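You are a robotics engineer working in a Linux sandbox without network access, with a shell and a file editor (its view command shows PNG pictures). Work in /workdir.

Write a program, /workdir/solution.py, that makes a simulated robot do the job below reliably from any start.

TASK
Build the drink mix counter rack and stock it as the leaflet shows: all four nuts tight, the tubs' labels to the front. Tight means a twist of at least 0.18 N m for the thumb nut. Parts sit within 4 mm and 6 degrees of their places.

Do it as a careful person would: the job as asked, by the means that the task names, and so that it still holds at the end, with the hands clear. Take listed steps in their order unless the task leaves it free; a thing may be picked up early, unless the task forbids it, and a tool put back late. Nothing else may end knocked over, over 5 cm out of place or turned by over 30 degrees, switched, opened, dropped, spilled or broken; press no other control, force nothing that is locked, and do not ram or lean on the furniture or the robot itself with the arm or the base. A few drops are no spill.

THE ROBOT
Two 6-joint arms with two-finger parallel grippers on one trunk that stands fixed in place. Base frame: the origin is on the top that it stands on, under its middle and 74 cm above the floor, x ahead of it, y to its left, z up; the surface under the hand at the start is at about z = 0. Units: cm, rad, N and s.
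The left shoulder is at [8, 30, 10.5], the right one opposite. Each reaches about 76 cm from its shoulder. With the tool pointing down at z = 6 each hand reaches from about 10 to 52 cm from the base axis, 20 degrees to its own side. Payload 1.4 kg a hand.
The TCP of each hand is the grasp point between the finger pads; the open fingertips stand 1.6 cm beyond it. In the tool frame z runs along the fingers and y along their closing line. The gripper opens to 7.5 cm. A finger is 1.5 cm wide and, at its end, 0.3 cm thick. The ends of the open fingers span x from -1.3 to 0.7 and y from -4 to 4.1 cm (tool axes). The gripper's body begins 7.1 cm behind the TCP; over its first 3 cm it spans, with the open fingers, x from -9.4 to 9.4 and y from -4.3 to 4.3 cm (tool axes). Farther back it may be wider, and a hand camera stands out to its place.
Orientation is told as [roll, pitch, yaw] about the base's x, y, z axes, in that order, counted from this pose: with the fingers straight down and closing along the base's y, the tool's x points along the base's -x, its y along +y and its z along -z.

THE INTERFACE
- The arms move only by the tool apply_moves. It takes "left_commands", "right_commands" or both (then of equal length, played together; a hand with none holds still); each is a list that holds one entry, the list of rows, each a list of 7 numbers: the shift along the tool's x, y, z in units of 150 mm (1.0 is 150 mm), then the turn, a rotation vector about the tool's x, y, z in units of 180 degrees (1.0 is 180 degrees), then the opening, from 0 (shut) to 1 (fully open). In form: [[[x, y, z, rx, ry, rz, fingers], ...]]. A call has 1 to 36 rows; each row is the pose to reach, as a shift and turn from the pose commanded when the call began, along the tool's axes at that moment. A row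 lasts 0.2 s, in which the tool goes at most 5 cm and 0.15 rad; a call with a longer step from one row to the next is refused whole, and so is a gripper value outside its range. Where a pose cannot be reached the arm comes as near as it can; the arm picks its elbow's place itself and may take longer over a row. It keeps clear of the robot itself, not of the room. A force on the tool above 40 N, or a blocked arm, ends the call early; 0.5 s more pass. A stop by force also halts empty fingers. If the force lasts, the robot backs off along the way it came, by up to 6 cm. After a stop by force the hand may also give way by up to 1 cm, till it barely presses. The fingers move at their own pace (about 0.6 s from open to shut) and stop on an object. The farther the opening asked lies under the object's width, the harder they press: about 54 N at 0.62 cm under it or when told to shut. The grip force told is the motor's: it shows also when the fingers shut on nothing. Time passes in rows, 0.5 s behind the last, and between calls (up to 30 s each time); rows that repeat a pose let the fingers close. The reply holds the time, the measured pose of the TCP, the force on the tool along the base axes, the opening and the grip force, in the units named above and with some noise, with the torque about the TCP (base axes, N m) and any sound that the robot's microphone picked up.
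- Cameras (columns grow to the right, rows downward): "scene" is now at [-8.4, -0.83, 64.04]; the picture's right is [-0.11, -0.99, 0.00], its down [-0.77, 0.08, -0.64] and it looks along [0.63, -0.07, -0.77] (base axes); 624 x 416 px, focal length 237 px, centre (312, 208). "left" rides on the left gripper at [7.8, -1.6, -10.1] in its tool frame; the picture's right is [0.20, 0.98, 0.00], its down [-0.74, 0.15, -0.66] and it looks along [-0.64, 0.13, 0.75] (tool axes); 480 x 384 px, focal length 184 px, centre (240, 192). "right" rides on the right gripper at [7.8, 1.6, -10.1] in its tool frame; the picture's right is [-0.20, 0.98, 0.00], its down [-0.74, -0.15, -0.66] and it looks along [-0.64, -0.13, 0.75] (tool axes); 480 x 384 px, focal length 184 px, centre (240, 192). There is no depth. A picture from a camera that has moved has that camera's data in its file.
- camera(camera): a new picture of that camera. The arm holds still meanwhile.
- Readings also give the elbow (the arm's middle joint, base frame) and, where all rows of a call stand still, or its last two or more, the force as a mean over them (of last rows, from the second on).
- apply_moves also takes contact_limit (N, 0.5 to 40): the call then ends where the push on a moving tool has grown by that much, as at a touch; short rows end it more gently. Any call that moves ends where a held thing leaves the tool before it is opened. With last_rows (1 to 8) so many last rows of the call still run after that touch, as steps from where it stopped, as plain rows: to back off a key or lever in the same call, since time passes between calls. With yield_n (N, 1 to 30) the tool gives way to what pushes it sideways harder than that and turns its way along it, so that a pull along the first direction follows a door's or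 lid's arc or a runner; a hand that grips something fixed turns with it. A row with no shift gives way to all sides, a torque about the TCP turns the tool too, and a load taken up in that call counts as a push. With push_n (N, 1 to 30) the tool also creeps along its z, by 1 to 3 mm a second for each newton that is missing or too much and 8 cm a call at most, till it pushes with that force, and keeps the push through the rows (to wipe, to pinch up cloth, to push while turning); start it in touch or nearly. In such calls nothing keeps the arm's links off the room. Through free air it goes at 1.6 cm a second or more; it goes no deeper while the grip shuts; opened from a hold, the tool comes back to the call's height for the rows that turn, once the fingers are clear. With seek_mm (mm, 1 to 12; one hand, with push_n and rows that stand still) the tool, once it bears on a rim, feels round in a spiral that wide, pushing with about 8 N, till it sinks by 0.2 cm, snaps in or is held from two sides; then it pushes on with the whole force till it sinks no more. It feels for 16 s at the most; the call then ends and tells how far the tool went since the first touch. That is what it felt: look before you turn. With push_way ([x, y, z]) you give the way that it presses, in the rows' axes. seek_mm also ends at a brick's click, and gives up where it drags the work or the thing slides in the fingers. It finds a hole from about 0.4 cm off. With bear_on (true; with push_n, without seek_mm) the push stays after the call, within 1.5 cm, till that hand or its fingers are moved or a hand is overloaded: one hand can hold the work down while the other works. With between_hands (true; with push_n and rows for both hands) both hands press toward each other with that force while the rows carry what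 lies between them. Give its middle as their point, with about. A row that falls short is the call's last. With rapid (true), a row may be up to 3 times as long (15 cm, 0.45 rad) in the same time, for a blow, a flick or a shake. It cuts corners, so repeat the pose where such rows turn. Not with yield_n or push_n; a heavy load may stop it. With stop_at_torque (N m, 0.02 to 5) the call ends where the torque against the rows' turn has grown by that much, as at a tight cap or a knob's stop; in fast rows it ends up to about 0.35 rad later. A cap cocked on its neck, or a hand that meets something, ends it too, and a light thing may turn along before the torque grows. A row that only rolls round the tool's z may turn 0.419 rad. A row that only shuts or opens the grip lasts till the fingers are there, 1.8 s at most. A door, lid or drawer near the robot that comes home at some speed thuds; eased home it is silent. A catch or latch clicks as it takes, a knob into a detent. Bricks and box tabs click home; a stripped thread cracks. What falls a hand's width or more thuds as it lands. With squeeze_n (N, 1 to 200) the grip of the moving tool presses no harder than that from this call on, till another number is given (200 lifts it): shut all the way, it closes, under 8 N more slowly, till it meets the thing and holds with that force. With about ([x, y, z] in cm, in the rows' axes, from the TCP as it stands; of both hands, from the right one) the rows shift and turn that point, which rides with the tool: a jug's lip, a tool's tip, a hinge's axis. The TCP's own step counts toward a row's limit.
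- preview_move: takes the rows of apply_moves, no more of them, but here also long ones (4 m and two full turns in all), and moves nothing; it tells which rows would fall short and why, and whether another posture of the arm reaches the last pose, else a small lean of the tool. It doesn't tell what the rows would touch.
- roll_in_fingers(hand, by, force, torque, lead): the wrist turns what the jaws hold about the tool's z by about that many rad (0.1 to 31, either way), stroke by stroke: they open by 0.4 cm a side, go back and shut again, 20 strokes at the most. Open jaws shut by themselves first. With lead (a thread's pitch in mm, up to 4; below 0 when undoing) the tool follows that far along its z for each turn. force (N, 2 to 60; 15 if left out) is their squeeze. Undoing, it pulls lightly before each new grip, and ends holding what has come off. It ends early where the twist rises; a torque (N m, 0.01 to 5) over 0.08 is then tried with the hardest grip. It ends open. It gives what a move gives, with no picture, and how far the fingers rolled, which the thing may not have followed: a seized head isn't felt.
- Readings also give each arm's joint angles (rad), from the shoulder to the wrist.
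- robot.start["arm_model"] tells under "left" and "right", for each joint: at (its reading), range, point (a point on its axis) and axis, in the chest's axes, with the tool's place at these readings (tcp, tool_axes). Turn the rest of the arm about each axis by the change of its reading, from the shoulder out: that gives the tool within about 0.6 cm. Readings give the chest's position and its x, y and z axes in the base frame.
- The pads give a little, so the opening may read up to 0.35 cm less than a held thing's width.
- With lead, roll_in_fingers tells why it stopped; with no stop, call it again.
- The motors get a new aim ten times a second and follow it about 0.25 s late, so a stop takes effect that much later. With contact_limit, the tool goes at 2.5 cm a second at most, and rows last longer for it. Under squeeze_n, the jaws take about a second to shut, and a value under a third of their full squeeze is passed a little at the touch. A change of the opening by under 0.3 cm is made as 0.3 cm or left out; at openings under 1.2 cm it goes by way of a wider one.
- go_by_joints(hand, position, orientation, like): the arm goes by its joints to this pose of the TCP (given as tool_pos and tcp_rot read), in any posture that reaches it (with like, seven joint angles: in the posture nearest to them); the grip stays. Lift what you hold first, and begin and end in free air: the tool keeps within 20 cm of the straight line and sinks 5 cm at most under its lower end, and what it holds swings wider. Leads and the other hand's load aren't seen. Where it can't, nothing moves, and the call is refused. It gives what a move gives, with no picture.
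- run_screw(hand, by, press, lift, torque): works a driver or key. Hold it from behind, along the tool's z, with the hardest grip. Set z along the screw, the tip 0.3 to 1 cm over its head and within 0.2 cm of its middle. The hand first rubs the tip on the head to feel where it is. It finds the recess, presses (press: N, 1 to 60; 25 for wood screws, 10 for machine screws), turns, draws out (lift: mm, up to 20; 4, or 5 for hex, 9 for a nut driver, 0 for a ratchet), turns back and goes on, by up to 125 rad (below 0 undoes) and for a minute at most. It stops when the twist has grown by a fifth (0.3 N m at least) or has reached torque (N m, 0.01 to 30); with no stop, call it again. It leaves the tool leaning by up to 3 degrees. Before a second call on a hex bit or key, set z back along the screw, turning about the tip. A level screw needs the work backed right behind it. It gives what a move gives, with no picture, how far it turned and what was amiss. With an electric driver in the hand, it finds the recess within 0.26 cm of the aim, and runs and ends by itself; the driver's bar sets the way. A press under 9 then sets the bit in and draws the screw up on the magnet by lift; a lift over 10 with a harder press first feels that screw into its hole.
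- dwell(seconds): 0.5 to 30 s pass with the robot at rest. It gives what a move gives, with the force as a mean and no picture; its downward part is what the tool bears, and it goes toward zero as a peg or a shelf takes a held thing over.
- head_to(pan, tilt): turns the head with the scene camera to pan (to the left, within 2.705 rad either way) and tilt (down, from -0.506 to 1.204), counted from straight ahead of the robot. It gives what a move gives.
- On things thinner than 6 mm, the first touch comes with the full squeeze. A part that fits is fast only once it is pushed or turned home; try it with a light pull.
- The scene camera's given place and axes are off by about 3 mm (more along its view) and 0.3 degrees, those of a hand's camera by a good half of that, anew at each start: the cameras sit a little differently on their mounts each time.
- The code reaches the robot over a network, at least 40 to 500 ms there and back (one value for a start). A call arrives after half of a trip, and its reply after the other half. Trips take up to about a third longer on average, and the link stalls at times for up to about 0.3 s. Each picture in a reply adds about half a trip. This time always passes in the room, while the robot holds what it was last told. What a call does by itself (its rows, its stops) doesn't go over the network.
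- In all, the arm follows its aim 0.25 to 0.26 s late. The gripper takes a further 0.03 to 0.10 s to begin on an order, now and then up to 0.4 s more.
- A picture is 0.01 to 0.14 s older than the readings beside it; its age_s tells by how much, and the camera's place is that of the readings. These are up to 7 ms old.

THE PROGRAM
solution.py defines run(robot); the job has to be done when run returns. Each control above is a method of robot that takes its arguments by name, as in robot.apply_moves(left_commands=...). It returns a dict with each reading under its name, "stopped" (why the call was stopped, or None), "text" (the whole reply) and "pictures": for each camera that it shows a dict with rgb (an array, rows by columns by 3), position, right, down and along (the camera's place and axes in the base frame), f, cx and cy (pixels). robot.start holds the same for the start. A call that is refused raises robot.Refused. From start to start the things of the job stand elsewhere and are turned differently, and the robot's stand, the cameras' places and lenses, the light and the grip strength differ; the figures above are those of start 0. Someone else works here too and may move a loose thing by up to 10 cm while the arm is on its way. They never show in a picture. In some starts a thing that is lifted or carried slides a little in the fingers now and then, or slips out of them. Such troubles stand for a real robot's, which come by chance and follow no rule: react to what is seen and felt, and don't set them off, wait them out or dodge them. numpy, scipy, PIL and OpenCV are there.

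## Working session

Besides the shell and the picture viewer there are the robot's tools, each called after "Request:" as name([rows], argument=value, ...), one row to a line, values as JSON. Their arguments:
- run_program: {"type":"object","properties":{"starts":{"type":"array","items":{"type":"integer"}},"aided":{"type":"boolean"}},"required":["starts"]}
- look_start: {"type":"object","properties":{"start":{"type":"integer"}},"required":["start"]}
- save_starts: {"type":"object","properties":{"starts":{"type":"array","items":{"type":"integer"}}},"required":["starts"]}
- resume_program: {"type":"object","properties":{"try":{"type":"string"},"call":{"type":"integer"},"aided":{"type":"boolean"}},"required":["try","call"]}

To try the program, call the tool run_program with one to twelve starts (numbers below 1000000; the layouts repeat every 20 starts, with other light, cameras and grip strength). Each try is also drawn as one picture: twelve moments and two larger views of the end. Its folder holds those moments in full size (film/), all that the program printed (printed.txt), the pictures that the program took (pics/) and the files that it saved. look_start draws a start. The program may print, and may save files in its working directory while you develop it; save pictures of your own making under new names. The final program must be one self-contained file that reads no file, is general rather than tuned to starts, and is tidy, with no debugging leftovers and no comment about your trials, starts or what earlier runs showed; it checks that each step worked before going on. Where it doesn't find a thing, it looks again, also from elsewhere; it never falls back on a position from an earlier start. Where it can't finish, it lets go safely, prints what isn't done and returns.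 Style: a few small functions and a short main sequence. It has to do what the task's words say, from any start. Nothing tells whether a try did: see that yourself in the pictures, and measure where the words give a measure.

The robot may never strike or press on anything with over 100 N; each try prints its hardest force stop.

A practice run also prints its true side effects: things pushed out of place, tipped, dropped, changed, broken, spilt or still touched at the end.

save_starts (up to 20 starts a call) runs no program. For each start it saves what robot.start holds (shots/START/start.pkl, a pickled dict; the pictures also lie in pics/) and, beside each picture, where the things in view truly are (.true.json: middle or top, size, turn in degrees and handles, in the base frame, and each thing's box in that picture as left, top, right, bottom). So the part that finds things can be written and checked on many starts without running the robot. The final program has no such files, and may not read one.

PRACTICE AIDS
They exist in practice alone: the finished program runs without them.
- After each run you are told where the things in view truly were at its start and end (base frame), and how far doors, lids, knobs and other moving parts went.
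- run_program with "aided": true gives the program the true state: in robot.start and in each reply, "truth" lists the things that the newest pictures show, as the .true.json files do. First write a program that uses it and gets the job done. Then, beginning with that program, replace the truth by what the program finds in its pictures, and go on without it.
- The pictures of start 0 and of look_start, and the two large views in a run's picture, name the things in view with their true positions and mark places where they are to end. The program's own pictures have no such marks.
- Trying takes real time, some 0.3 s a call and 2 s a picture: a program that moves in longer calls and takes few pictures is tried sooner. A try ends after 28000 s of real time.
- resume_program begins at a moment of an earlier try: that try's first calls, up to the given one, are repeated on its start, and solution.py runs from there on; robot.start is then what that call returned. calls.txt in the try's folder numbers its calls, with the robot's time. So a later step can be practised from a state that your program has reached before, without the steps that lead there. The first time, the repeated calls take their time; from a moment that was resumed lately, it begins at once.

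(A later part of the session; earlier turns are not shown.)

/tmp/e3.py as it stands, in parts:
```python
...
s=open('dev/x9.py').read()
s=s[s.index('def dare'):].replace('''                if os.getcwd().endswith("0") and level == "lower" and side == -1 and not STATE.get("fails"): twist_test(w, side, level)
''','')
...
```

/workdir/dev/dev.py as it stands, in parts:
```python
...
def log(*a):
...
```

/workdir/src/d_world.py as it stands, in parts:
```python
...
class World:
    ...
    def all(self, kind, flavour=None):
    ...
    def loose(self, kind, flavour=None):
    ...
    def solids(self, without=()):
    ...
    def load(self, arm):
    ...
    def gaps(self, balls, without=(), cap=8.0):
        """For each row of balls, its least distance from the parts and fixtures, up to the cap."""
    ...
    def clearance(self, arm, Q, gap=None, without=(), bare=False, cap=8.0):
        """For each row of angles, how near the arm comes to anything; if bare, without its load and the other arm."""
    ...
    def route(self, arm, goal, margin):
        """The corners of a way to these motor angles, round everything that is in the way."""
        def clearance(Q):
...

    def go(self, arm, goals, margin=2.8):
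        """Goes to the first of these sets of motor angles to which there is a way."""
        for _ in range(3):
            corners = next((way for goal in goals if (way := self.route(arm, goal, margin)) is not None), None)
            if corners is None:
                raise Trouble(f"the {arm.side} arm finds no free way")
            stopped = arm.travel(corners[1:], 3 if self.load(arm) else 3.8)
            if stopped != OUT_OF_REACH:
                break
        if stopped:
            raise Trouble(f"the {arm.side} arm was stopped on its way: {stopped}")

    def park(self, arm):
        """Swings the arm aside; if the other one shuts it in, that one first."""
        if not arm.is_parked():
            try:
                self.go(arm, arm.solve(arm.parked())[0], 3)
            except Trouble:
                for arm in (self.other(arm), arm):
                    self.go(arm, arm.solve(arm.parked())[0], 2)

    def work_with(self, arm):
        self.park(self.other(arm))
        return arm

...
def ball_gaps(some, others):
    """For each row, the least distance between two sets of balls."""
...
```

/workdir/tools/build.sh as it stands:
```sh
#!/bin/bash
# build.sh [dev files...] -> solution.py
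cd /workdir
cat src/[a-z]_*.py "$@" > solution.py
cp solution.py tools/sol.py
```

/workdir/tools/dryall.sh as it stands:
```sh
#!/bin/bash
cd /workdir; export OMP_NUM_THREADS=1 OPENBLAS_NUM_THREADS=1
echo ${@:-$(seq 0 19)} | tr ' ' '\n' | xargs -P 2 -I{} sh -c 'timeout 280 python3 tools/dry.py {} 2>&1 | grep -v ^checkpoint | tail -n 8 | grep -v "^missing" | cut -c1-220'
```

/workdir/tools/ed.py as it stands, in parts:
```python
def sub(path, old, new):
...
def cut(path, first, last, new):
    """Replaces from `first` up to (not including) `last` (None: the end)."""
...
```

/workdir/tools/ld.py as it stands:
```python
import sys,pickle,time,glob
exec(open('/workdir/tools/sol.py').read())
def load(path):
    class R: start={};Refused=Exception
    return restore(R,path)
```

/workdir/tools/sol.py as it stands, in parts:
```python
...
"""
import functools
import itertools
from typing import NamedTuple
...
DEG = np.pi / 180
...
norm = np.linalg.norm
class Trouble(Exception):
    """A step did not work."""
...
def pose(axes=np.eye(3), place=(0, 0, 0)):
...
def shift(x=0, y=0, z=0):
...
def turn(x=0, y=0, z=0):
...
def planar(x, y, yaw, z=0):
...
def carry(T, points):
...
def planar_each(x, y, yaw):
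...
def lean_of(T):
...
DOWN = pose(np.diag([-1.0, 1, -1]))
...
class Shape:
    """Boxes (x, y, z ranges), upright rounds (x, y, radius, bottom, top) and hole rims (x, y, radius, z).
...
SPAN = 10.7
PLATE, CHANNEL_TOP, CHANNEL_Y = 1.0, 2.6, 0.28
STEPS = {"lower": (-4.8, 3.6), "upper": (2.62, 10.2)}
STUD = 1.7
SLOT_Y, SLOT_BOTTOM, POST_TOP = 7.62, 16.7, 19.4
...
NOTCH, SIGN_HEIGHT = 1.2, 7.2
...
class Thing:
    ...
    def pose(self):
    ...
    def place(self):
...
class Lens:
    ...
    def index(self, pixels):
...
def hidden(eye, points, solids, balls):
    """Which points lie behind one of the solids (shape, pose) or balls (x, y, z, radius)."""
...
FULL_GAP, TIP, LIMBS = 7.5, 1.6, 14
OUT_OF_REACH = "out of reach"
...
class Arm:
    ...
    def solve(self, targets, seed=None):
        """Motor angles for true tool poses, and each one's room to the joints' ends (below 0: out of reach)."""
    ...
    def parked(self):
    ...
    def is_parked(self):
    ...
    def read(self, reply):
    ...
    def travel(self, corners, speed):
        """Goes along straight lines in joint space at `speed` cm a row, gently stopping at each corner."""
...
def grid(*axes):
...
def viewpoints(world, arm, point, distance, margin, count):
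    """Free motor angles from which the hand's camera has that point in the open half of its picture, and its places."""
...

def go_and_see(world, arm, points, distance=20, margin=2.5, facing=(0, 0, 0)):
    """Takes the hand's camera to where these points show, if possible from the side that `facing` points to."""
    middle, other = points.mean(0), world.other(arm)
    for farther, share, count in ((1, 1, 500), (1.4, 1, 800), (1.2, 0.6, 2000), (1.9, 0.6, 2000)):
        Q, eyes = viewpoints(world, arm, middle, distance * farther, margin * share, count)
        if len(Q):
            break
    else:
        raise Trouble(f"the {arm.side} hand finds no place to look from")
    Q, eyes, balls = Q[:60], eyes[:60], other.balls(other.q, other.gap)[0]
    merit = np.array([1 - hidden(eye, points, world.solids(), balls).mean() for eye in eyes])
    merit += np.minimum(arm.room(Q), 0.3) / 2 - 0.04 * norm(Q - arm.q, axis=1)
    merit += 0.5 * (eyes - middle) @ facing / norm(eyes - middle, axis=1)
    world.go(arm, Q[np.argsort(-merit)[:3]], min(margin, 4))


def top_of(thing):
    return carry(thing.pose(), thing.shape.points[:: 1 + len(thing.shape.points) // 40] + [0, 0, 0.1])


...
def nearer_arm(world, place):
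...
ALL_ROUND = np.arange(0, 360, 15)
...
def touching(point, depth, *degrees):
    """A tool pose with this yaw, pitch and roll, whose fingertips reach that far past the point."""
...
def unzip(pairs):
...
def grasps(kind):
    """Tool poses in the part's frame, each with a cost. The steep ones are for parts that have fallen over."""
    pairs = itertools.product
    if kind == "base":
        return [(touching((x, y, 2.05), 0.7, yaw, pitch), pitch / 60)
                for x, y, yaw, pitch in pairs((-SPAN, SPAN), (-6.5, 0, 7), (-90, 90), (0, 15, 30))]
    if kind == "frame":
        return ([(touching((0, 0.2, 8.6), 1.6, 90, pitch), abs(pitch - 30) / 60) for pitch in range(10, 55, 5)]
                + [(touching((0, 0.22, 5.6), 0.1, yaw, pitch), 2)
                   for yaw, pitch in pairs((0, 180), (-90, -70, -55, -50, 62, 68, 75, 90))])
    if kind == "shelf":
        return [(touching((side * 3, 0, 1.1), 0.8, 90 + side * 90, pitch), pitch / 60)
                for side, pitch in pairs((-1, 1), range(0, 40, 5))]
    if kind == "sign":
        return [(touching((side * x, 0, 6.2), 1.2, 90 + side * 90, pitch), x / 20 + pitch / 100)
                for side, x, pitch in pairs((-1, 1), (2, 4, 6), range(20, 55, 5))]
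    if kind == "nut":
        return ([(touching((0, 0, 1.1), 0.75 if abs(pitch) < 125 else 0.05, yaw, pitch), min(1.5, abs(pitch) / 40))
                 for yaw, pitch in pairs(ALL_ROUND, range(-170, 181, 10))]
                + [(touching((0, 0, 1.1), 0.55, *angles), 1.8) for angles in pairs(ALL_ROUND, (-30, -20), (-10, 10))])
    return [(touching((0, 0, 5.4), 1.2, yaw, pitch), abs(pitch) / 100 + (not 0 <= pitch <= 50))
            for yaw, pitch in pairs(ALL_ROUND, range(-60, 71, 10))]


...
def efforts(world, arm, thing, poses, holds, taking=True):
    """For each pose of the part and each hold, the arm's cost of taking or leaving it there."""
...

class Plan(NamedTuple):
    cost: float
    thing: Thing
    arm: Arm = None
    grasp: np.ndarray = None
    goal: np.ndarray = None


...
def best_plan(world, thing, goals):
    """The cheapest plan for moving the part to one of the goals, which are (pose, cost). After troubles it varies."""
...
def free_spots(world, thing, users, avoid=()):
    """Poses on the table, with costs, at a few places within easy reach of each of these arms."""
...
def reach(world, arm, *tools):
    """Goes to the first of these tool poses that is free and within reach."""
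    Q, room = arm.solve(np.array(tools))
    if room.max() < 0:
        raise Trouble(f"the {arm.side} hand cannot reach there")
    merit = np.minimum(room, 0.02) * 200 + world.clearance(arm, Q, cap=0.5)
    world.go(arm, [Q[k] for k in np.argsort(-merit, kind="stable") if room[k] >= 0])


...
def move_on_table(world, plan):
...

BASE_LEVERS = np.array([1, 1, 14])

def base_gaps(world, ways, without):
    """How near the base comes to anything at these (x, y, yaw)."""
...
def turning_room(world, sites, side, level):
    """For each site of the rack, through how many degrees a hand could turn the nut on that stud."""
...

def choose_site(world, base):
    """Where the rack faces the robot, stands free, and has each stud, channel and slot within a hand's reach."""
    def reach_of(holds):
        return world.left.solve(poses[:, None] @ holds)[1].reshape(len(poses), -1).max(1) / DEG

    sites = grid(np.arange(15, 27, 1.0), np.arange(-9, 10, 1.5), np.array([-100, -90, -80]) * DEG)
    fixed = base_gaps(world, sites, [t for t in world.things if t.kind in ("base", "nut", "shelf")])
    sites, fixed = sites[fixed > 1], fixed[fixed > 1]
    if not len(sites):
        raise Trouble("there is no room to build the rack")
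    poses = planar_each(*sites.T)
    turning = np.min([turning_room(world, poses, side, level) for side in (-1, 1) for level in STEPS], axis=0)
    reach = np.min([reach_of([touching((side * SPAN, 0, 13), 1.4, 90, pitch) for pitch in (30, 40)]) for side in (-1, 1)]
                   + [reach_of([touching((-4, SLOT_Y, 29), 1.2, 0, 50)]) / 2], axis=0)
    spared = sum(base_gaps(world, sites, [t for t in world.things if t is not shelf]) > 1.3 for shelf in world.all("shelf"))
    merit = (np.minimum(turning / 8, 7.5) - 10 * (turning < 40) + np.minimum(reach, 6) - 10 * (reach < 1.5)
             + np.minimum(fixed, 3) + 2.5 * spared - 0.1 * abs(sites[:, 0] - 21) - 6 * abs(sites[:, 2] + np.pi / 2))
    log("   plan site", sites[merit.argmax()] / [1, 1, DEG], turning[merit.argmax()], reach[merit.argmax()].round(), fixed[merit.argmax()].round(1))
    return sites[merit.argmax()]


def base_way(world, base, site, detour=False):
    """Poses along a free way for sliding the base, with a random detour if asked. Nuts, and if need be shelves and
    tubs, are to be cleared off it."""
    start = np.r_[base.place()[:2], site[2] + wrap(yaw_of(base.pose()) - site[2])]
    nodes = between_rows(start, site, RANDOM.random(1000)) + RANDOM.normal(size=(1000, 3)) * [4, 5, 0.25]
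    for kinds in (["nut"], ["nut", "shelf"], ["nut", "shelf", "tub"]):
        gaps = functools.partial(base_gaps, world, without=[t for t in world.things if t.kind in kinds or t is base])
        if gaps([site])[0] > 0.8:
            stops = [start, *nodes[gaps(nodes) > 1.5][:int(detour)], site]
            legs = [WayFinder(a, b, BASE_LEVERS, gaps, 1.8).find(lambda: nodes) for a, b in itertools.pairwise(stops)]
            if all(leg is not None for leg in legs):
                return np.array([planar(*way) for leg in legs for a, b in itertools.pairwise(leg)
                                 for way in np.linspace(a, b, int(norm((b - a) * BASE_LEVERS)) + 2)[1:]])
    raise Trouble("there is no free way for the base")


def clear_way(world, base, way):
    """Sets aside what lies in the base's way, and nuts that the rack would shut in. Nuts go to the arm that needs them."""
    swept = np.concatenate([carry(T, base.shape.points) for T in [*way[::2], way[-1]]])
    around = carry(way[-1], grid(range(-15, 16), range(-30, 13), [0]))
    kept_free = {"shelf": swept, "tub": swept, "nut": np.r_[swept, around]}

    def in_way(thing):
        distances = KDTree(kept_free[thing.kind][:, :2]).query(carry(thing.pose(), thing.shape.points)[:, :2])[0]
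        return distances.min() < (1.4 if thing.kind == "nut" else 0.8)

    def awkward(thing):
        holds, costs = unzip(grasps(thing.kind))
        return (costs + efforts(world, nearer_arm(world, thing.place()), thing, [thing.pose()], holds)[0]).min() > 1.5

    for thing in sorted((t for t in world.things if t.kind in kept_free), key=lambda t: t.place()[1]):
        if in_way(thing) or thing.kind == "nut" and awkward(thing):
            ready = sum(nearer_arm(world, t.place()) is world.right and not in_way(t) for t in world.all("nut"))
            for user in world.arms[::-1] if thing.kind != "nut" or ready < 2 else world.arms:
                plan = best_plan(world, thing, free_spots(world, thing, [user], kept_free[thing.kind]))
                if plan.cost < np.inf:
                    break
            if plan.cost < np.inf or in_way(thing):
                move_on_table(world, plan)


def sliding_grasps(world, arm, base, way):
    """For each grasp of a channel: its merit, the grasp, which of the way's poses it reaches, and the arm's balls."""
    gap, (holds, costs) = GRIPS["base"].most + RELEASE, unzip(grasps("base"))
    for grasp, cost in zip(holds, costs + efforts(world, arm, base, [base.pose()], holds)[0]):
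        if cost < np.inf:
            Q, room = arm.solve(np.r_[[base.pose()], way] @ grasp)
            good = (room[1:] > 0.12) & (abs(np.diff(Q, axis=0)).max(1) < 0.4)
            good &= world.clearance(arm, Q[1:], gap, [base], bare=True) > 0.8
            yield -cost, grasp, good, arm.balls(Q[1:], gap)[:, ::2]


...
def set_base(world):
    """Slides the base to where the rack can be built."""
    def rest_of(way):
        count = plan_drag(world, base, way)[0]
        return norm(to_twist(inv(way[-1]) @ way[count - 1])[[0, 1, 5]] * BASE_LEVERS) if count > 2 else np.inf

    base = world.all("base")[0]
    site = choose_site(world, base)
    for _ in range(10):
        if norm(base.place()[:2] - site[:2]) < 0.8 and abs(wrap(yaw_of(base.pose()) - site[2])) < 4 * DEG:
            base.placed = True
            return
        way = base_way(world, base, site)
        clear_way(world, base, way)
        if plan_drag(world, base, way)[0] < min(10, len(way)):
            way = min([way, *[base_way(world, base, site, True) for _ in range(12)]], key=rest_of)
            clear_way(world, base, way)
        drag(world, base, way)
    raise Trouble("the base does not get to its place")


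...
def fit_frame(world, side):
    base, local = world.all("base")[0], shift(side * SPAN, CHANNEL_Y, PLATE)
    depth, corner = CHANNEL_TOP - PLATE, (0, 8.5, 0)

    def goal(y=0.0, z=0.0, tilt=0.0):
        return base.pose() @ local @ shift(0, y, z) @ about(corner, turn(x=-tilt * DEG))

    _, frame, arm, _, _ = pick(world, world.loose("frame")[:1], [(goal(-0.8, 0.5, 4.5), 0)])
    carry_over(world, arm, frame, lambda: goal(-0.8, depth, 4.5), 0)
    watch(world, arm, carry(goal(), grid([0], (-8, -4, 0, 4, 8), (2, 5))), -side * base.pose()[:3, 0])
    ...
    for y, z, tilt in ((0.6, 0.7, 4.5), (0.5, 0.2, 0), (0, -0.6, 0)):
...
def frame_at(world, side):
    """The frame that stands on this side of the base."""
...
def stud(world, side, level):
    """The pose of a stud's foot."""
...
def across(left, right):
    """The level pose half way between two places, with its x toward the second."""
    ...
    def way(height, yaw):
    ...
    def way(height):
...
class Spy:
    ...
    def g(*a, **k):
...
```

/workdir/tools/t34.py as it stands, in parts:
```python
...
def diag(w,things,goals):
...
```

```bash
cd /workdir; cat > /tmp/e1.py <<'EOF'
exec(open('tools/ed.py').read())
cut('d','    def go(self, arm, goals, margin=2.8):','    def work_with(','''    def go(self, arm, goals, margin=2.8):
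        """Goes to the first of these sets of motor angles to which there is a way. Tells if there was one."""
        for _ in range(3):
            corners = next((way for goal in goals if (way := self.route(arm, goal, margin)) is not None), None)
            if corners is None:
                return False
            stopped = arm.travel(corners[1:], 3 if self.load(arm) else 3.8)
            if stopped != OUT_OF_REACH:
                break
        if stopped:
            raise Trouble(f"the {arm.side} arm was stopped on its way: {stopped}")
        return True

    def park(self, arm):
        """Swings the arm aside; if the other one shuts it in, that one first."""
        if not arm.is_parked() and not self.go(arm, arm.solve(arm.parked())[0], 3):
            if not [self.go(each, each.solve(each.parked())[0], 2) for each in (self.other(arm), arm)][1]:
                raise Trouble(f"the {arm.side} arm finds no way aside")

''')
cut('f','def go_and_see(','def top_of(','''def go_and_see(world, arm, points, distance=20, margin=2.5, facing=(0, 0, 0)):
    """Takes the hand's camera to where these points show, if possible from the side that `facing` points to."""
    middle, other = points.mean(0), world.other(arm)
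    for farther, share, count, laziness in ((1, 1, 500, 0.04), (1.4, 1, 800, 0.2), (1.2, 0.6, 2000, 0.04),
                                            (1.9, 0.6, 2000, 0.5)):
        Q, eyes = (part[:60] for part in viewpoints(world, arm, middle, distance * farther, margin * share, count))
        if len(Q):
            balls = other.balls(other.q, other.gap)[0]
            merit = np.array([1 - hidden(eye, points, world.solids(), balls).mean() for eye in eyes])
            merit += np.minimum(arm.room(Q), 0.3) / 2 - laziness * norm(Q - arm.q, axis=1)
            merit += 0.5 * (eyes - middle) @ facing / norm(eyes - middle, axis=1)
            if world.go(arm, Q[np.argsort(-merit)[:3]], min(margin, 4)):
                return
    raise Trouble(f"the {arm.side} hand finds no place to look from")


''')
sub('f','''    world.go(arm, [Q[k] for k in np.argsort(-merit, kind="stable") if room[k] >= 0])
''','''    if not world.go(arm, [Q[k] for k in np.argsort(-merit, kind="stable") if room[k] >= 0]):
        raise Trouble(f"the {arm.side} arm finds no free way")
''')
EOF
python3 /tmp/e1.py; tools/build.sh dev/dev.py dev/x9.py
cat > /tmp/d1.py <<'EOF'
exec(open('/workdir/tools/t34.py').read().split("if __name__")[0])
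w=load('/tmp/dry/state_dry14.pkl')
sg=w.all('sign')[0]; print(sg.pose().round(2), sg.placed, w.all('base')[0].place())
H=across(*[carry(frame_at(w, side).pose(), (0, SLOT_Y, POST_TOP - NOTCH)) for side in (-1, 1)]) if all(f.placed for f in w.all('frame')) else None
if H is not None: diag(w,[sg],[H,H@turn(z=np.pi)])
h,c=unzip(grasps('sign'))
for a in w.arms:
    Q,room=a.solve(sg.pose()@h); print(a.side,room.round(2)); print(w.clearance(a,Q,2.4,[sg],bare=True).round(1))
print([(s.low.tolist(),s.high.tolist(),T[:3,3].round()) for s,T in w.fixtures[3:4]])
EOF
python3 /tmp/d1.py; python3 tools/t34.py
```

```text
[[ 0.99  0.16  0.   42.81]
 [-0.16  0.99  0.   14.24]
 [ 0.   -0.    1.    1.  ]
 [ 0.    0.    0.    1.  ]] False [18.04  2.94  0.  ]
goal [25.94  2.89 19.2 ] ['...####...####...####.....................', '........................####...####...####']
goal [25.94  2.89 19.2 ] ['........................####...####...####', '...####...####...####.....................']
sign [42.81 14.24  1.  ] -9 ['..........................................', '..........................................']
[('base', [18.0, 3.0]), ('holder', [42.0, 9.0]), ('lemon tub', [49.0, -14.0]), ('orange tub', [51.0, -6.0]), ('lemon tub', [49.0, -22.0]), ('orange tub', [46.0, -29.0]), ('lemon tub', [30.0, 31.0]), ('orange tub', [50.0, -36.0])] -54.5 41
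left [ 0.75  0.87  0.97  0.94  0.9   0.8   0.71  0.77  0.88  0.96  0.93  0.84  0.74  0.65  0.77  0.88  0.95  0.86  0.77  0.69  0.6  -0.86 -0.88 -0.89 -1.   -1.   -1.   -1.
 -0.87 -0.89 -1.   -1.   -1.   -1.   -1.   -0.88 -1.   -1.   -1.   -1.   -1.   -1.  ]
[ 0.  -0.5 -0.9 -1.1 -1.1 -1.  -1.  -1.1 -1.  -0.9 -0.8 -0.8 -0.7 -0.6 -0.7 -0.3 -0.7 -1.7 -1.1 -0.4 -0.1  3.4  2.7  2.   2.5  2.2  1.9  1.8  1.9  1.3  2.4  2.1  1.7
  1.5  1.4  0.7  1.6  1.9  1.5  1.3  1.1  0.9]
right [-1.   -1.   -1.   -1.   -1.   -1.   -0.02 -1.   -1.   -1.   -1.   -1.   -1.    0.04 -1.   -1.   -1.   -1.   -1.   -0.16  0.08 -1.   -1.   -1.   -1.   -1.   -1.   -1.
 -1.   -1.   -1.   -1.   -1.   -1.   -1.   -1.   -1.   -1.   -1.   -1.   -1.   -1.  ]
[-1.9 -1.2 -0.5 -0.3 -0.  -2.7  1.  -1.2 -1.5 -1.3 -0.5 -3.8  0.5  0.  -1.5 -1.4 -0.9 -0.2  0.2  0.3 -0.1 -1.4 -1.3 -1.2 -1.  -0.9 -0.7 -0.5 -1.2 -1.  -0.8 -0.6 -0.5
 -0.2 -0.5 -0.8 -0.6 -0.4 -0.2 -0.1 -0.6 -1.1]
[([[0.0, -24.0, 0.0]], [[15.0, 26.0, 35.0]], array([ 56., -15.,   0.]))]
goal [23.78  1.18 11.2 ] ['########........', '........########']
goal [23.78  1.18 11.2 ] ['........########', '########........']
shelf [ 32.1 -15.8   0. ] -1 ['................', '................']
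[('base', [21.0, 1.0]), ('holder', [41.0, 42.0]), ('shelf', [32.0, -16.0]), ('lemon tub', [50.0, 18.0]), ('orange tub', [48.0, 27.0]), ('lemon tub', [50.0, 5.0]), ('orange tub', [42.0, -4.0]), ('lemon tub', [57.0, -14.0]), ('orange tub', [50.0, -5.0]), ('nut', [17.0, 42.0]), ('nut', [22.0, 38.0]), ('nut', [27.0, 37.0]), ('nut', [26.0, 30.0])] -22.8 53.94939395745617
[([38.0, 15.0], 75), ([38.0, 15.0], 105), ([38.0, 15.0], 135), ([38.0, 15.0], -105), ([38.0, 15.0], -75), ([38.0, 15.0], -45), ([38.0, 15.0], -15), ([30.0, 21.0], 15), ([30.0, 21.0], 165), ([30.0, 21.0], -165), ([30.0, 21.0], -15), ([38.0, 7.0], -105), ([14.0, 49.0], 15), ([14.0, 49.0], 180), ([14.0, 49.0], -15), ([38.0, 23.0], -60), ([38.0, 15.0], 90), ([38.0, 15.0], 120), ([38.0, 15.0], 150), ([38.0, 15.0], -90), ([38.0, 15.0], -60), ([38.0, 15.0], -30), ([32.0, -17.0], 0), ([40.0, -17.0], 0), ([24.0, -17.0], 0), ([36.0, -9.0], 90), ([32.0, -17.0], 0), ([40.0, -17.0], 0)]
```

```bash
cd /workdir; cat > /tmp/e2.py <<'EOF'
exec(open('tools/ed.py').read())
sub('a','import functools\n','import contextlib\nimport functools\n')
sub('f','''        return [(touching((side * x, 0, 6.2), 1.2, 90 + side * 90, pitch), x / 20 + pitch / 100)
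                for side, x, pitch in pairs((-1, 1), (2, 4, 6), range(20, 55, 5))]''',
'''        return [(touching((side * x, 0, 6.2), 1.2, 90 + side * 90, pitch), abs(x - 2) / 15 + pitch / 100)
                for side, x, pitch in pairs((-1, 1), range(-4, 9, 2), range(20, 55, 5)) if x > 0 or pitch < 40]''')
sub('f','''class Plan(NamedTuple):''','''def taking_costs(world, thing, poses):
    """For each pose of the part, the least cost of taking it."""
    holds, costs = unzip(grasps(thing.kind))
    return np.min([costs + efforts(world, arm, thing, poses, holds) for arm in world.arms], axis=(0, 2))


class Plan(NamedTuple):''')
cut('g','def choose_site(','def base_way(','''@contextlib.contextmanager
def as_if_built(world, site):
    """Lets the planning take it that the base has this pose, with the frames in it."""
    parts = world.all("base") + world.all("frame")
    before = [(part.parent, part.mean) for part in parts]
    for part, local in zip(parts, [np.eye(4), *map(channel, (-1, 1))]):
        part.parent, part.mean = None, site @ local
    yield
    for part, known in zip(parts, before):
        part.parent, part.mean = known


def choose_site(world):
    """Where the rack faces the robot, stands free, and has each stud, channel and slot within a hand's reach."""
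    def leaves_sign_handy(k):
        with as_if_built(world, poses[k]):
            goals = [(poses[k] @ planar(0, SLOT_Y, angle, POST_TOP + 1.5), 0) for angle in (0, np.pi)]
            return best_plan(world, world.all("sign")[0], goals).cost < 3

    sites = grid(np.arange(15, 27, 1.0), np.arange(-9, 10, 1.5), np.array([-100, -90, -80]) * DEG)
    fixed = base_gaps(world, sites, [t for t in world.things if t.kind in ("base", "nut", "shelf")])
    sites, fixed = sites[fixed > 1], fixed[fixed > 1]
    if not len(sites):
        raise Trouble("there is no room to build the rack")
    poses = planar_each(*sites.T)
    turning = np.min([turning_room(world, poses, side, level) for side in (-1, 1) for level in STEPS], axis=0)
    holds = [touching((side * SPAN, 0, 13), 1.4, 90, pitch) for side in (-1, 1) for pitch in (30, 40)]
    reach = world.left.solve(poses[:, None] @ holds)[1].reshape(-1, 2, 2).max(2).min(1) / DEG
    spared = sum(base_gaps(world, sites, [t for t in world.things if t is not shelf]) > 3 for shelf in world.all("shelf"))
    merit = (np.minimum(turning / 8, 7.5) - 10 * (turning < 40) + np.minimum(reach, 6) - 10 * (reach < 1.5)
             + np.minimum(fixed, 3) + 2.5 * spared - 0.1 * abs(sites[:, 0] - 21) - 6 * abs(sites[:, 2] + np.pi / 2))
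    best = np.argsort(-merit)[:(merit > merit.max() - 8).sum()]
    k = next(filter(leaves_sign_handy, best), best[0])
    log("   plan site", sites[k] / [1, 1, DEG], turning[k], reach[k].round(), fixed[k].round(1), list(best).index(k), leaves_sign_handy(k))
    return sites[k]


''')
cut('g','def clear_way(','def sliding_grasps(','''def clear_way(world, base, way):
    """Sets aside what lies in the base's way, and what the rack would shut in. Nuts go to the arm that needs them."""
    swept = np.concatenate([carry(T, base.shape.points) for T in [*way[::2], way[-1]]])
    around = carry(way[-1], grid(range(-15, 16), range(-30, 13), [0]))
    kept_free = {"shelf": swept, "tub": swept, "nut": np.r_[swept, around]}

    def in_way(thing):
        distances = KDTree(kept_free[thing.kind][:, :2]).query(carry(thing.pose(), thing.shape.points)[:, :2])[0]
        return distances.min() < (1.4 if thing.kind == "nut" else 0.8)

    def handy(thing, poses):
        with as_if_built(world, way[-1]):
            return taking_costs(world, thing, poses) < {"nut": 1.5, "shelf": 2.2, "tub": 9}[thing.kind]

    for thing in sorted((t for t in world.things if t.kind in kept_free), key=lambda t: t.place()[1]):
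        if in_way(thing) or not handy(thing, [thing.pose()])[0]:
            ready = sum(nearer_arm(world, t.place()) is world.right and not in_way(t) for t in world.all("nut"))
            for user in world.arms[::-1] if thing.kind != "nut" or ready < 2 else world.arms:
                spots = free_spots(world, thing, [user], kept_free[thing.kind])
                spots = spots and list(itertools.compress(spots, handy(thing, unzip(spots)[0])))
                plan = best_plan(world, thing, spots)
                if plan.cost < np.inf:
                    break
            if plan.cost < np.inf or in_way(thing):
                move_on_table(world, plan)


''')
sub('g','site = choose_site(world, base)','site = choose_site(world)')
sub('g','''BASE_LEVERS = np''','''def channel(side):
    """A frame's pose in the base."""
    return shift(side * SPAN, CHANNEL_Y, PLATE)


BASE_LEVERS = np''')
sub('h','''base, local = world.all("base")[0], shift(side * SPAN, CHANNEL_Y, PLATE)
    depth, corner = CHANNEL_TOP - PLATE, (0, 8.5, 0)''','''base, depth, corner = world.all("base")[0], CHANNEL_TOP - PLATE, (0, 8.5, 0)''')
sub('h','base.pose() @ local @ shift(0, y, z)','base.pose() @ channel(side) @ shift(0, y, z)')
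EOF
python3 /tmp/e2.py; tools/build.sh dev/dev.py dev/x9.py; time SEED=1 tools/dryall.sh
```

```text
1 cpu 24 rows 759s [21. -6.] -99 semD 60 12.0 3.1 0 True fr fr sh sh nu:90 nu:100 nu:55 nu:50 si st st stm st st stm
0 cpu 26 rows 780s [19. -0.] -89 semmmmD 60 11.0 3.6 0 True fr fr sh sh nu:85 nu:90 nu:55 nu:55 si st st st st st st
2 cpu 28 rows 839s [19. -1.] -88 semmmDD 70 9.0 2.8 0 True fr fr sh sh nu:85 nu:95 nu:55 nu:60 si st st stm st st stm
3 cpu 28 rows 814s [20. -1.] -90 semmmmD 60 7.0 3.1 0 True fr fr sh sh nu:80 nu:95 nu:50 nu:55 si st st st st st st
4 cpu 26 rows 772s [21. -6.] -100 semmmD 60 15.0 2.6 0 True fr fr sh sh nu:90 nu:100 nu:55 nu:50 si st st st st st st
5 cpu 30 rows 849s [21. -6.] -101 semmmDDD 60 13.0 1.1 0 True fr fr sh sh nu:90 nu:95 nu:55 nu:45 si st st stm st st st
6 cpu 22 rows 738s [21.  4.] -90 semmmD 60 20.0 3.3 0 True fr fr sh sh nu:95 nu:75 nu:60 nu:45 si st st st st st st
7 cpu 31 rows 816s [20. -1.] -90 semmmD 60 8.0 3.2 0 True fr fr sh sh nu:85 nu:95 nu:55 nu:55 si st stm stm st st st
   TROUBLE fit_nut neither hand can take a nut to its place
  FAIL 8 fit_nut [-1, 'upper'] neither hand can take a nut to its place
8 cpu 31 rows 494s [24. -7.] -101 semmmD 60 11.0 2.3 0 True fr fr sh sh nu:80 nu:95 nu:50
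9 cpu 26 rows 789s [19.  0.] -91 semmmD 60 12.0 3.3 0 True fr fr sh sh nu:100 nu:95 nu:55 nu:55 si st st st st st st
   TROUBLE fit_shelf neither hand can take a shelf to its place
  FAIL 11 fit_shelf ['upper'] neither hand can take a shelf to its place
11 cpu 13 rows 244s [21. -5.] -100 semmmD 60 15.0 4.2 0 True fr fr sh
10 cpu 25 rows 795s [21.  3.] -90 semDD 60 17.0 4.7 0 True fr fr sh sh nu:85 nu:75 nu:55 nu:45 si st st stm st st st
12 cpu 24 rows 763s [21. -0.] -87 semmD 60 14.0 3.4 0 True fr fr sh sh nu:95 nu:95 nu:50 nu:55 si st st stm st st st
13 cpu 23 rows 810s [22.  6.] -91 semmmDD 60 22.0 3.8 0 True fr fr sh sh nu:85 nu:65 nu:60 nu:40 si st st st st st st
14 cpu 29 rows 805s [19. -0.] -90 semmmmD 60 11.0 2.8 0 True fr fr sh sh nu:90 nu:85 nu:55 nu:55 si st st st st st st
15 cpu 29 rows 810s [18. -3.] -91 semmmmD 60 6.0 3.1 0 True fr fr sh sh nu:85 nu:85 nu:55 nu:60 si st st stm st st st
16 cpu 27 rows 805s [21.  4.] -90 semmmD 60 19.0 3.1 0 True fr fr sh sh nu:95 nu:75 nu:60 nu:45 si st st stm st st stm
17 cpu 29 rows 858s [19.  0.] -92 semmmmD 70 10.0 1.9 0 True fr fr sh sh nu:95 nu:100 nu:60 nu:55 si st st stm st st stm
18 cpu 25 rows 806s [20. -1.] -93 semmDD 70 11.0 4.4 0 True fr fr sh sh nu:85 nu:100 nu:55 nu:50 si st st stm st st st
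19 cpu 27 rows 834s [21.  1.] -90 semmmDD 60 14.0 3.8 0 True fr fr sh sh nu:95 nu:80 nu:55 nu:50 si st st stm st st stm
real	4m28.731s
user	8m43.958s
sys	0m3.494s
```

```bash
cd /workdir; cat > /tmp/d1.py <<'EOF'
exec(open('/workdir/tools/t34.py').read().split("if __name__")[0])
w=load('/tmp/dry/state_dry11.pkl'); H=across(*[stud(w,s,'upper')[:3,3] for s in (-1,1)]); diag(w,w.loose('shelf'),[H,H@turn(z=np.pi)])
t=w.loose('shelf')[0]; print(taking_costs(w,t,[t.pose()]))
w=load('/tmp/dry/state_dry8.pkl'); t=w.loose('nut')[0]; print(t.place(), taking_costs(w,t,[t.pose()]), w.all('base')[0].place())
foot=stud(w,-1,'upper')[:3,3]; print(foot)
h,c=unzip(grasps('nut'))
goals=[shift(*foot)@planar(0,0,y*DEG,STUD-.8) for y in ALL_ROUND]
for a in w.arms:
    e=efforts(w,a,t,goals,h,False); print(a.side,np.isfinite(e).sum(), {round(lean_of(x@DOWN)/DEG) for x in h[np.isfinite(e).any(0)]})
    e=efforts(w,a,t,[t.pose()],h); print(' take',{round(lean_of(x@DOWN)/DEG) for x in h[np.isfinite(e).any(0)]})
    tools=np.array([g@x for g in goals for x in h[(c==0)][:1]])
    Q,room=a.solve(tools); print(room.round(2)); print(a.solve(shift(z=2.5)@tools)[1].round(2)); print(w.clearance(a,Q,3.24,[t],bare=True).round(1))
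EOF
python3 /tmp/d1.py
```

```text
goal [23.85 -5.48 11.2 ] ['.#######........', '........########']
goal [23.85 -5.48 11.2 ] ['.........#######', '########........']
shelf [ 26.  -31.3   0. ] -4 ['................', '................']
[('base', [21.0, -5.0]), ('holder', [41.0, 15.0]), ('shelf', [26.0, -31.0]), ('lemon tub', [50.0, -9.0]), ('orange tub', [49.0, -1.0]), ('lemon tub', [49.0, -17.0]), ('orange tub', [47.0, -24.0]), ('lemon tub', [52.0, -45.0]), ('orange tub', [50.0, -35.0]), ('nut', [22.0, 20.0]), ('nut', [28.0, 30.0]), ('nut', [16.0, -48.0]), ('nut', [42.0, -34.0])] -51.6 41
[inf]
[40.   -9.89 -0.  ] [inf] [24.15 -7.23  0.  ]
[29.09  2.7  11.2 ]
left 2544 {0, 70, 40, 10, 80, 50, 20, 22, 90, 60, 30, 31}
 take set()
[ 0.1   0.12  0.13  0.15  0.16 -0.08 -0.36 -0.66 -0.95 -0.91 -0.61 -0.32 -0.03  0.16  0.15  0.14  0.12  0.1   0.09  0.08  0.07  0.07  0.08  0.09]
[-0.01  0.01  0.03  0.04  0.06 -0.08 -0.36 -0.66 -0.95 -0.91 -0.61 -0.32 -0.03  0.06  0.05  0.03  0.01 -0.01 -0.02 -0.03 -0.04 -0.04 -0.04 -0.02]
[-0.4 -1.3 -0.8 -0.6  0.2  0.3  0.6  0.8  0.8  0.7  0.6  0.5  0.5  0.6  0.8  0.8  0.8  0.4  0.3 -0.2 -0.8 -1.2 -1.   0.3]
right 1464 {70, 40, 10, 50, 20, 22, 60, 30, 31}
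 take set()
[ 0.02 -0.02 -0.04 -0.06 -0.07 -0.06 -0.04 -0.01  0.03  0.06  0.09  0.11 -0.05 -0.33 -0.62 -0.91 -0.96 -0.66 -0.37 -0.09  0.13  0.11  0.08  0.05]
[-0.13 -0.18 -0.23 -0.28 -0.3  -0.26 -0.21 -0.16 -0.11 -0.07 -0.03 -0.   -0.06 -0.33 -0.62 -0.91 -0.96 -0.66 -0.37 -0.09  0.02 -0.01 -0.04 -0.08]
[-0.4 -1.3 -0.8 -0.6  0.2  0.3  0.6  0.8  0.8  0.7  0.6  0.5  0.5  0.6  0.8  0.9  0.8  0.4  0.3 -0.2 -0.8 -1.2 -1.   0.3]
```

```bash
cd /workdir; cat > /tmp/d1.py <<'EOF'
exec(open('/workdir/tools/t34.py').read().split("if __name__")[0])
w=load('/tmp/dry/state_dry11.pkl')
t=w.loose('shelf')[0]; a=w.right
for x in (-6,-3,0,3,5):
    h=np.array([touching((x,0,1.1),.8,0,p) for p in range(0,40,5)])
    Q,room=a.solve(t.pose()@h); print(x,room.round(2),w.clearance(a,Q,7.1,[t],bare=True).round(1), w.gaps(a.balls(Q,7.1)[:,3:],[t]).round(1))
    whole=a.balls(Q,7.1); print('   self',(ball_gaps(whole[:, LIMBS - 3::2], whole[:, :5]) - 2.6).round(1))
print(a.mean[:6], a.mean[12:18]/DEG)
EOF
python3 /tmp/d1.py
```

```text
-6 [0.52 0.47 0.42 0.37 0.32 0.27 0.19 0.09] [-2.8 -4.  -5.2 -6.4 -7.5 -7.3 -6.1 -6.4] [ 2.1  1.3  0.4 -0.5 -1.6 -2.6 -3.8 -5. ]
   self [-2.8 -4.  -5.2 -6.4 -7.5 -7.3 -6.1 -6.4]
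-3 [0.61 0.55 0.49 0.43 0.37 0.32 0.26 0.21] [-0.1 -1.3 -2.5 -3.6 -4.6 -5.3 -5.5 -5.1] [ 2.1  1.3  0.4 -0.5 -1.6 -2.6 -3.8 -5. ]
   self [-0.1 -1.3 -2.5 -3.6 -4.6 -5.3 -5.5 -5.1]
0 [0.69 0.65 0.58 0.51 0.44 0.38 0.31 0.24] [ 0.4  0.4  0.4 -0.7 -1.6 -2.4 -2.9 -3.4] [ 3.5  2.3  1.  -0.3 -1.5 -2.4 -2.9 -3.4]
   self [ 2.7  1.5  0.4 -0.7 -1.6 -2.4 -2.9 -3. ]
3 [0.7  0.76 0.68 0.6  0.53 0.45 0.38 0.3 ] [ 0.4  0.4  0.4  0.3  0.3  0.3  0.  -0.5] [ 5.8  4.6  3.4  2.2  1.2  0.6  0.  -0.5]
   self [ 5.5  4.5  3.3  2.3  1.4  0.6  0.  -0.3]
5 [0.69 0.77 0.75 0.67 0.59 0.51 0.43 0.35] [0.4 0.4 0.4 0.3 0.3 0.3 0.3 0.3] [4.5 5.4 5.2 4.1 3.2 2.5 2.  1.5]
   self [6.9 6.4 5.3 4.3 3.4 2.6 2.  1.6]
[ 1.61 -0.54  0.09 -0.02  0.   -0.01] [ 0.11 -0.44 -0.09  2.15  1.62 -3.2 ]
```

```bash
cd /workdir; cat > /tmp/e3.py <<'EOF'
exec(open('tools/ed.py').read())
sub('f','''        return [(touching((side * 3, 0, 1.1), 0.8, 90 + side * 90, pitch), pitch / 60)
                for side, pitch in pairs((-1, 1), range(0, 40, 5))]''',
'''        return [(touching((side * x, 0, 1.1), 0.8, 90 + side * 90, pitch), pitch / 60 + (x < 3) * (2 - x / 4))
                for side, x, pitch in pairs((-1, 1), (3, 0, -4), range(0, 40, 5)) if x > 0 or pitch < 20]''')
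cut('g','@contextlib.contextmanager','def choose_site(','''RACK_FILLING = Shape([[(-12.5, 12.5), (y - 2.8, y + 2.8), (PLATE, PLATE + z + 2)] for y, z in STEPS.values()]
                     + [[(-12.5, 12.5), (SLOT_Y, SLOT_Y + 0.5), (SLOT_BOTTOM, SLOT_BOTTOM + SIGN_HEIGHT)]], spacing=20)


@contextlib.contextmanager
def as_if_built(world, site):
    """Lets the planning take it that the built rack has this pose."""
    parts = world.all("base") + world.all("frame")
    before = [(part.parent, part.mean) for part in parts]
    for part, local in zip(parts, [np.eye(4), *map(channel, (-1, 1))]):
        part.parent, part.mean = None, site @ local
    world.fixtures.append((RACK_FILLING, site))
    yield
    world.fixtures.pop()
    for part, known in zip(parts, before):
        part.parent, part.mean = known


''')
sub('g','''                spots = spots and list(itertools.compress(spots, handy(thing, unzip(spots)[0])))
                plan = best_plan(world, thing, spots)
''','''                good = list(itertools.compress(spots, handy(thing, [pose for pose, _ in spots]))) if spots else []
                plan = best_plan(world, thing, good or spots * int(in_way(thing)))
''')
EOF
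python3 /tmp/e3.py; tools/build.sh dev/dev.py dev/x9.py; time SEED=1 tools/dryall.sh 8 11 10 13 6 14
```

```text
8 cpu 24 rows 795s [24. -7.] -101 semmmD 60 11.0 2.3 0 True fr fr sh sh nu:80 nu:95 nu:50 nu:45 si st st st st st st
11 cpu 26 rows 762s [21. -5.] -100 semmmmD 60 15.0 4.2 0 True fr fr sh sh nu:90 nu:100 nu:55 nu:45 si st st st st st st
10 cpu 25 rows 786s [21.  3.] -90 semDD 60 17.0 4.7 0 True fr fr sh sh nu:85 nu:75 nu:55 nu:45 si st st stm st st st
13 cpu 24 rows 801s [22.  6.] -91 semmmDD 60 22.0 3.8 0 True fr fr sh sh nu:85 nu:65 nu:60 nu:40 si st st st st st st
6 cpu 22 rows 735s [21.  4.] -90 semmmD 60 20.0 3.3 0 True fr fr sh sh nu:95 nu:75 nu:60 nu:45 si st st st st st st
14 cpu 27 rows 792s [19. -0.] -90 semmmmD 60 11.0 2.8 0 True fr fr sh sh nu:90 nu:85 nu:55 nu:55 si st st st st st st
real	1m17.565s
user	2m27.294s
sys	0m1.016s
```

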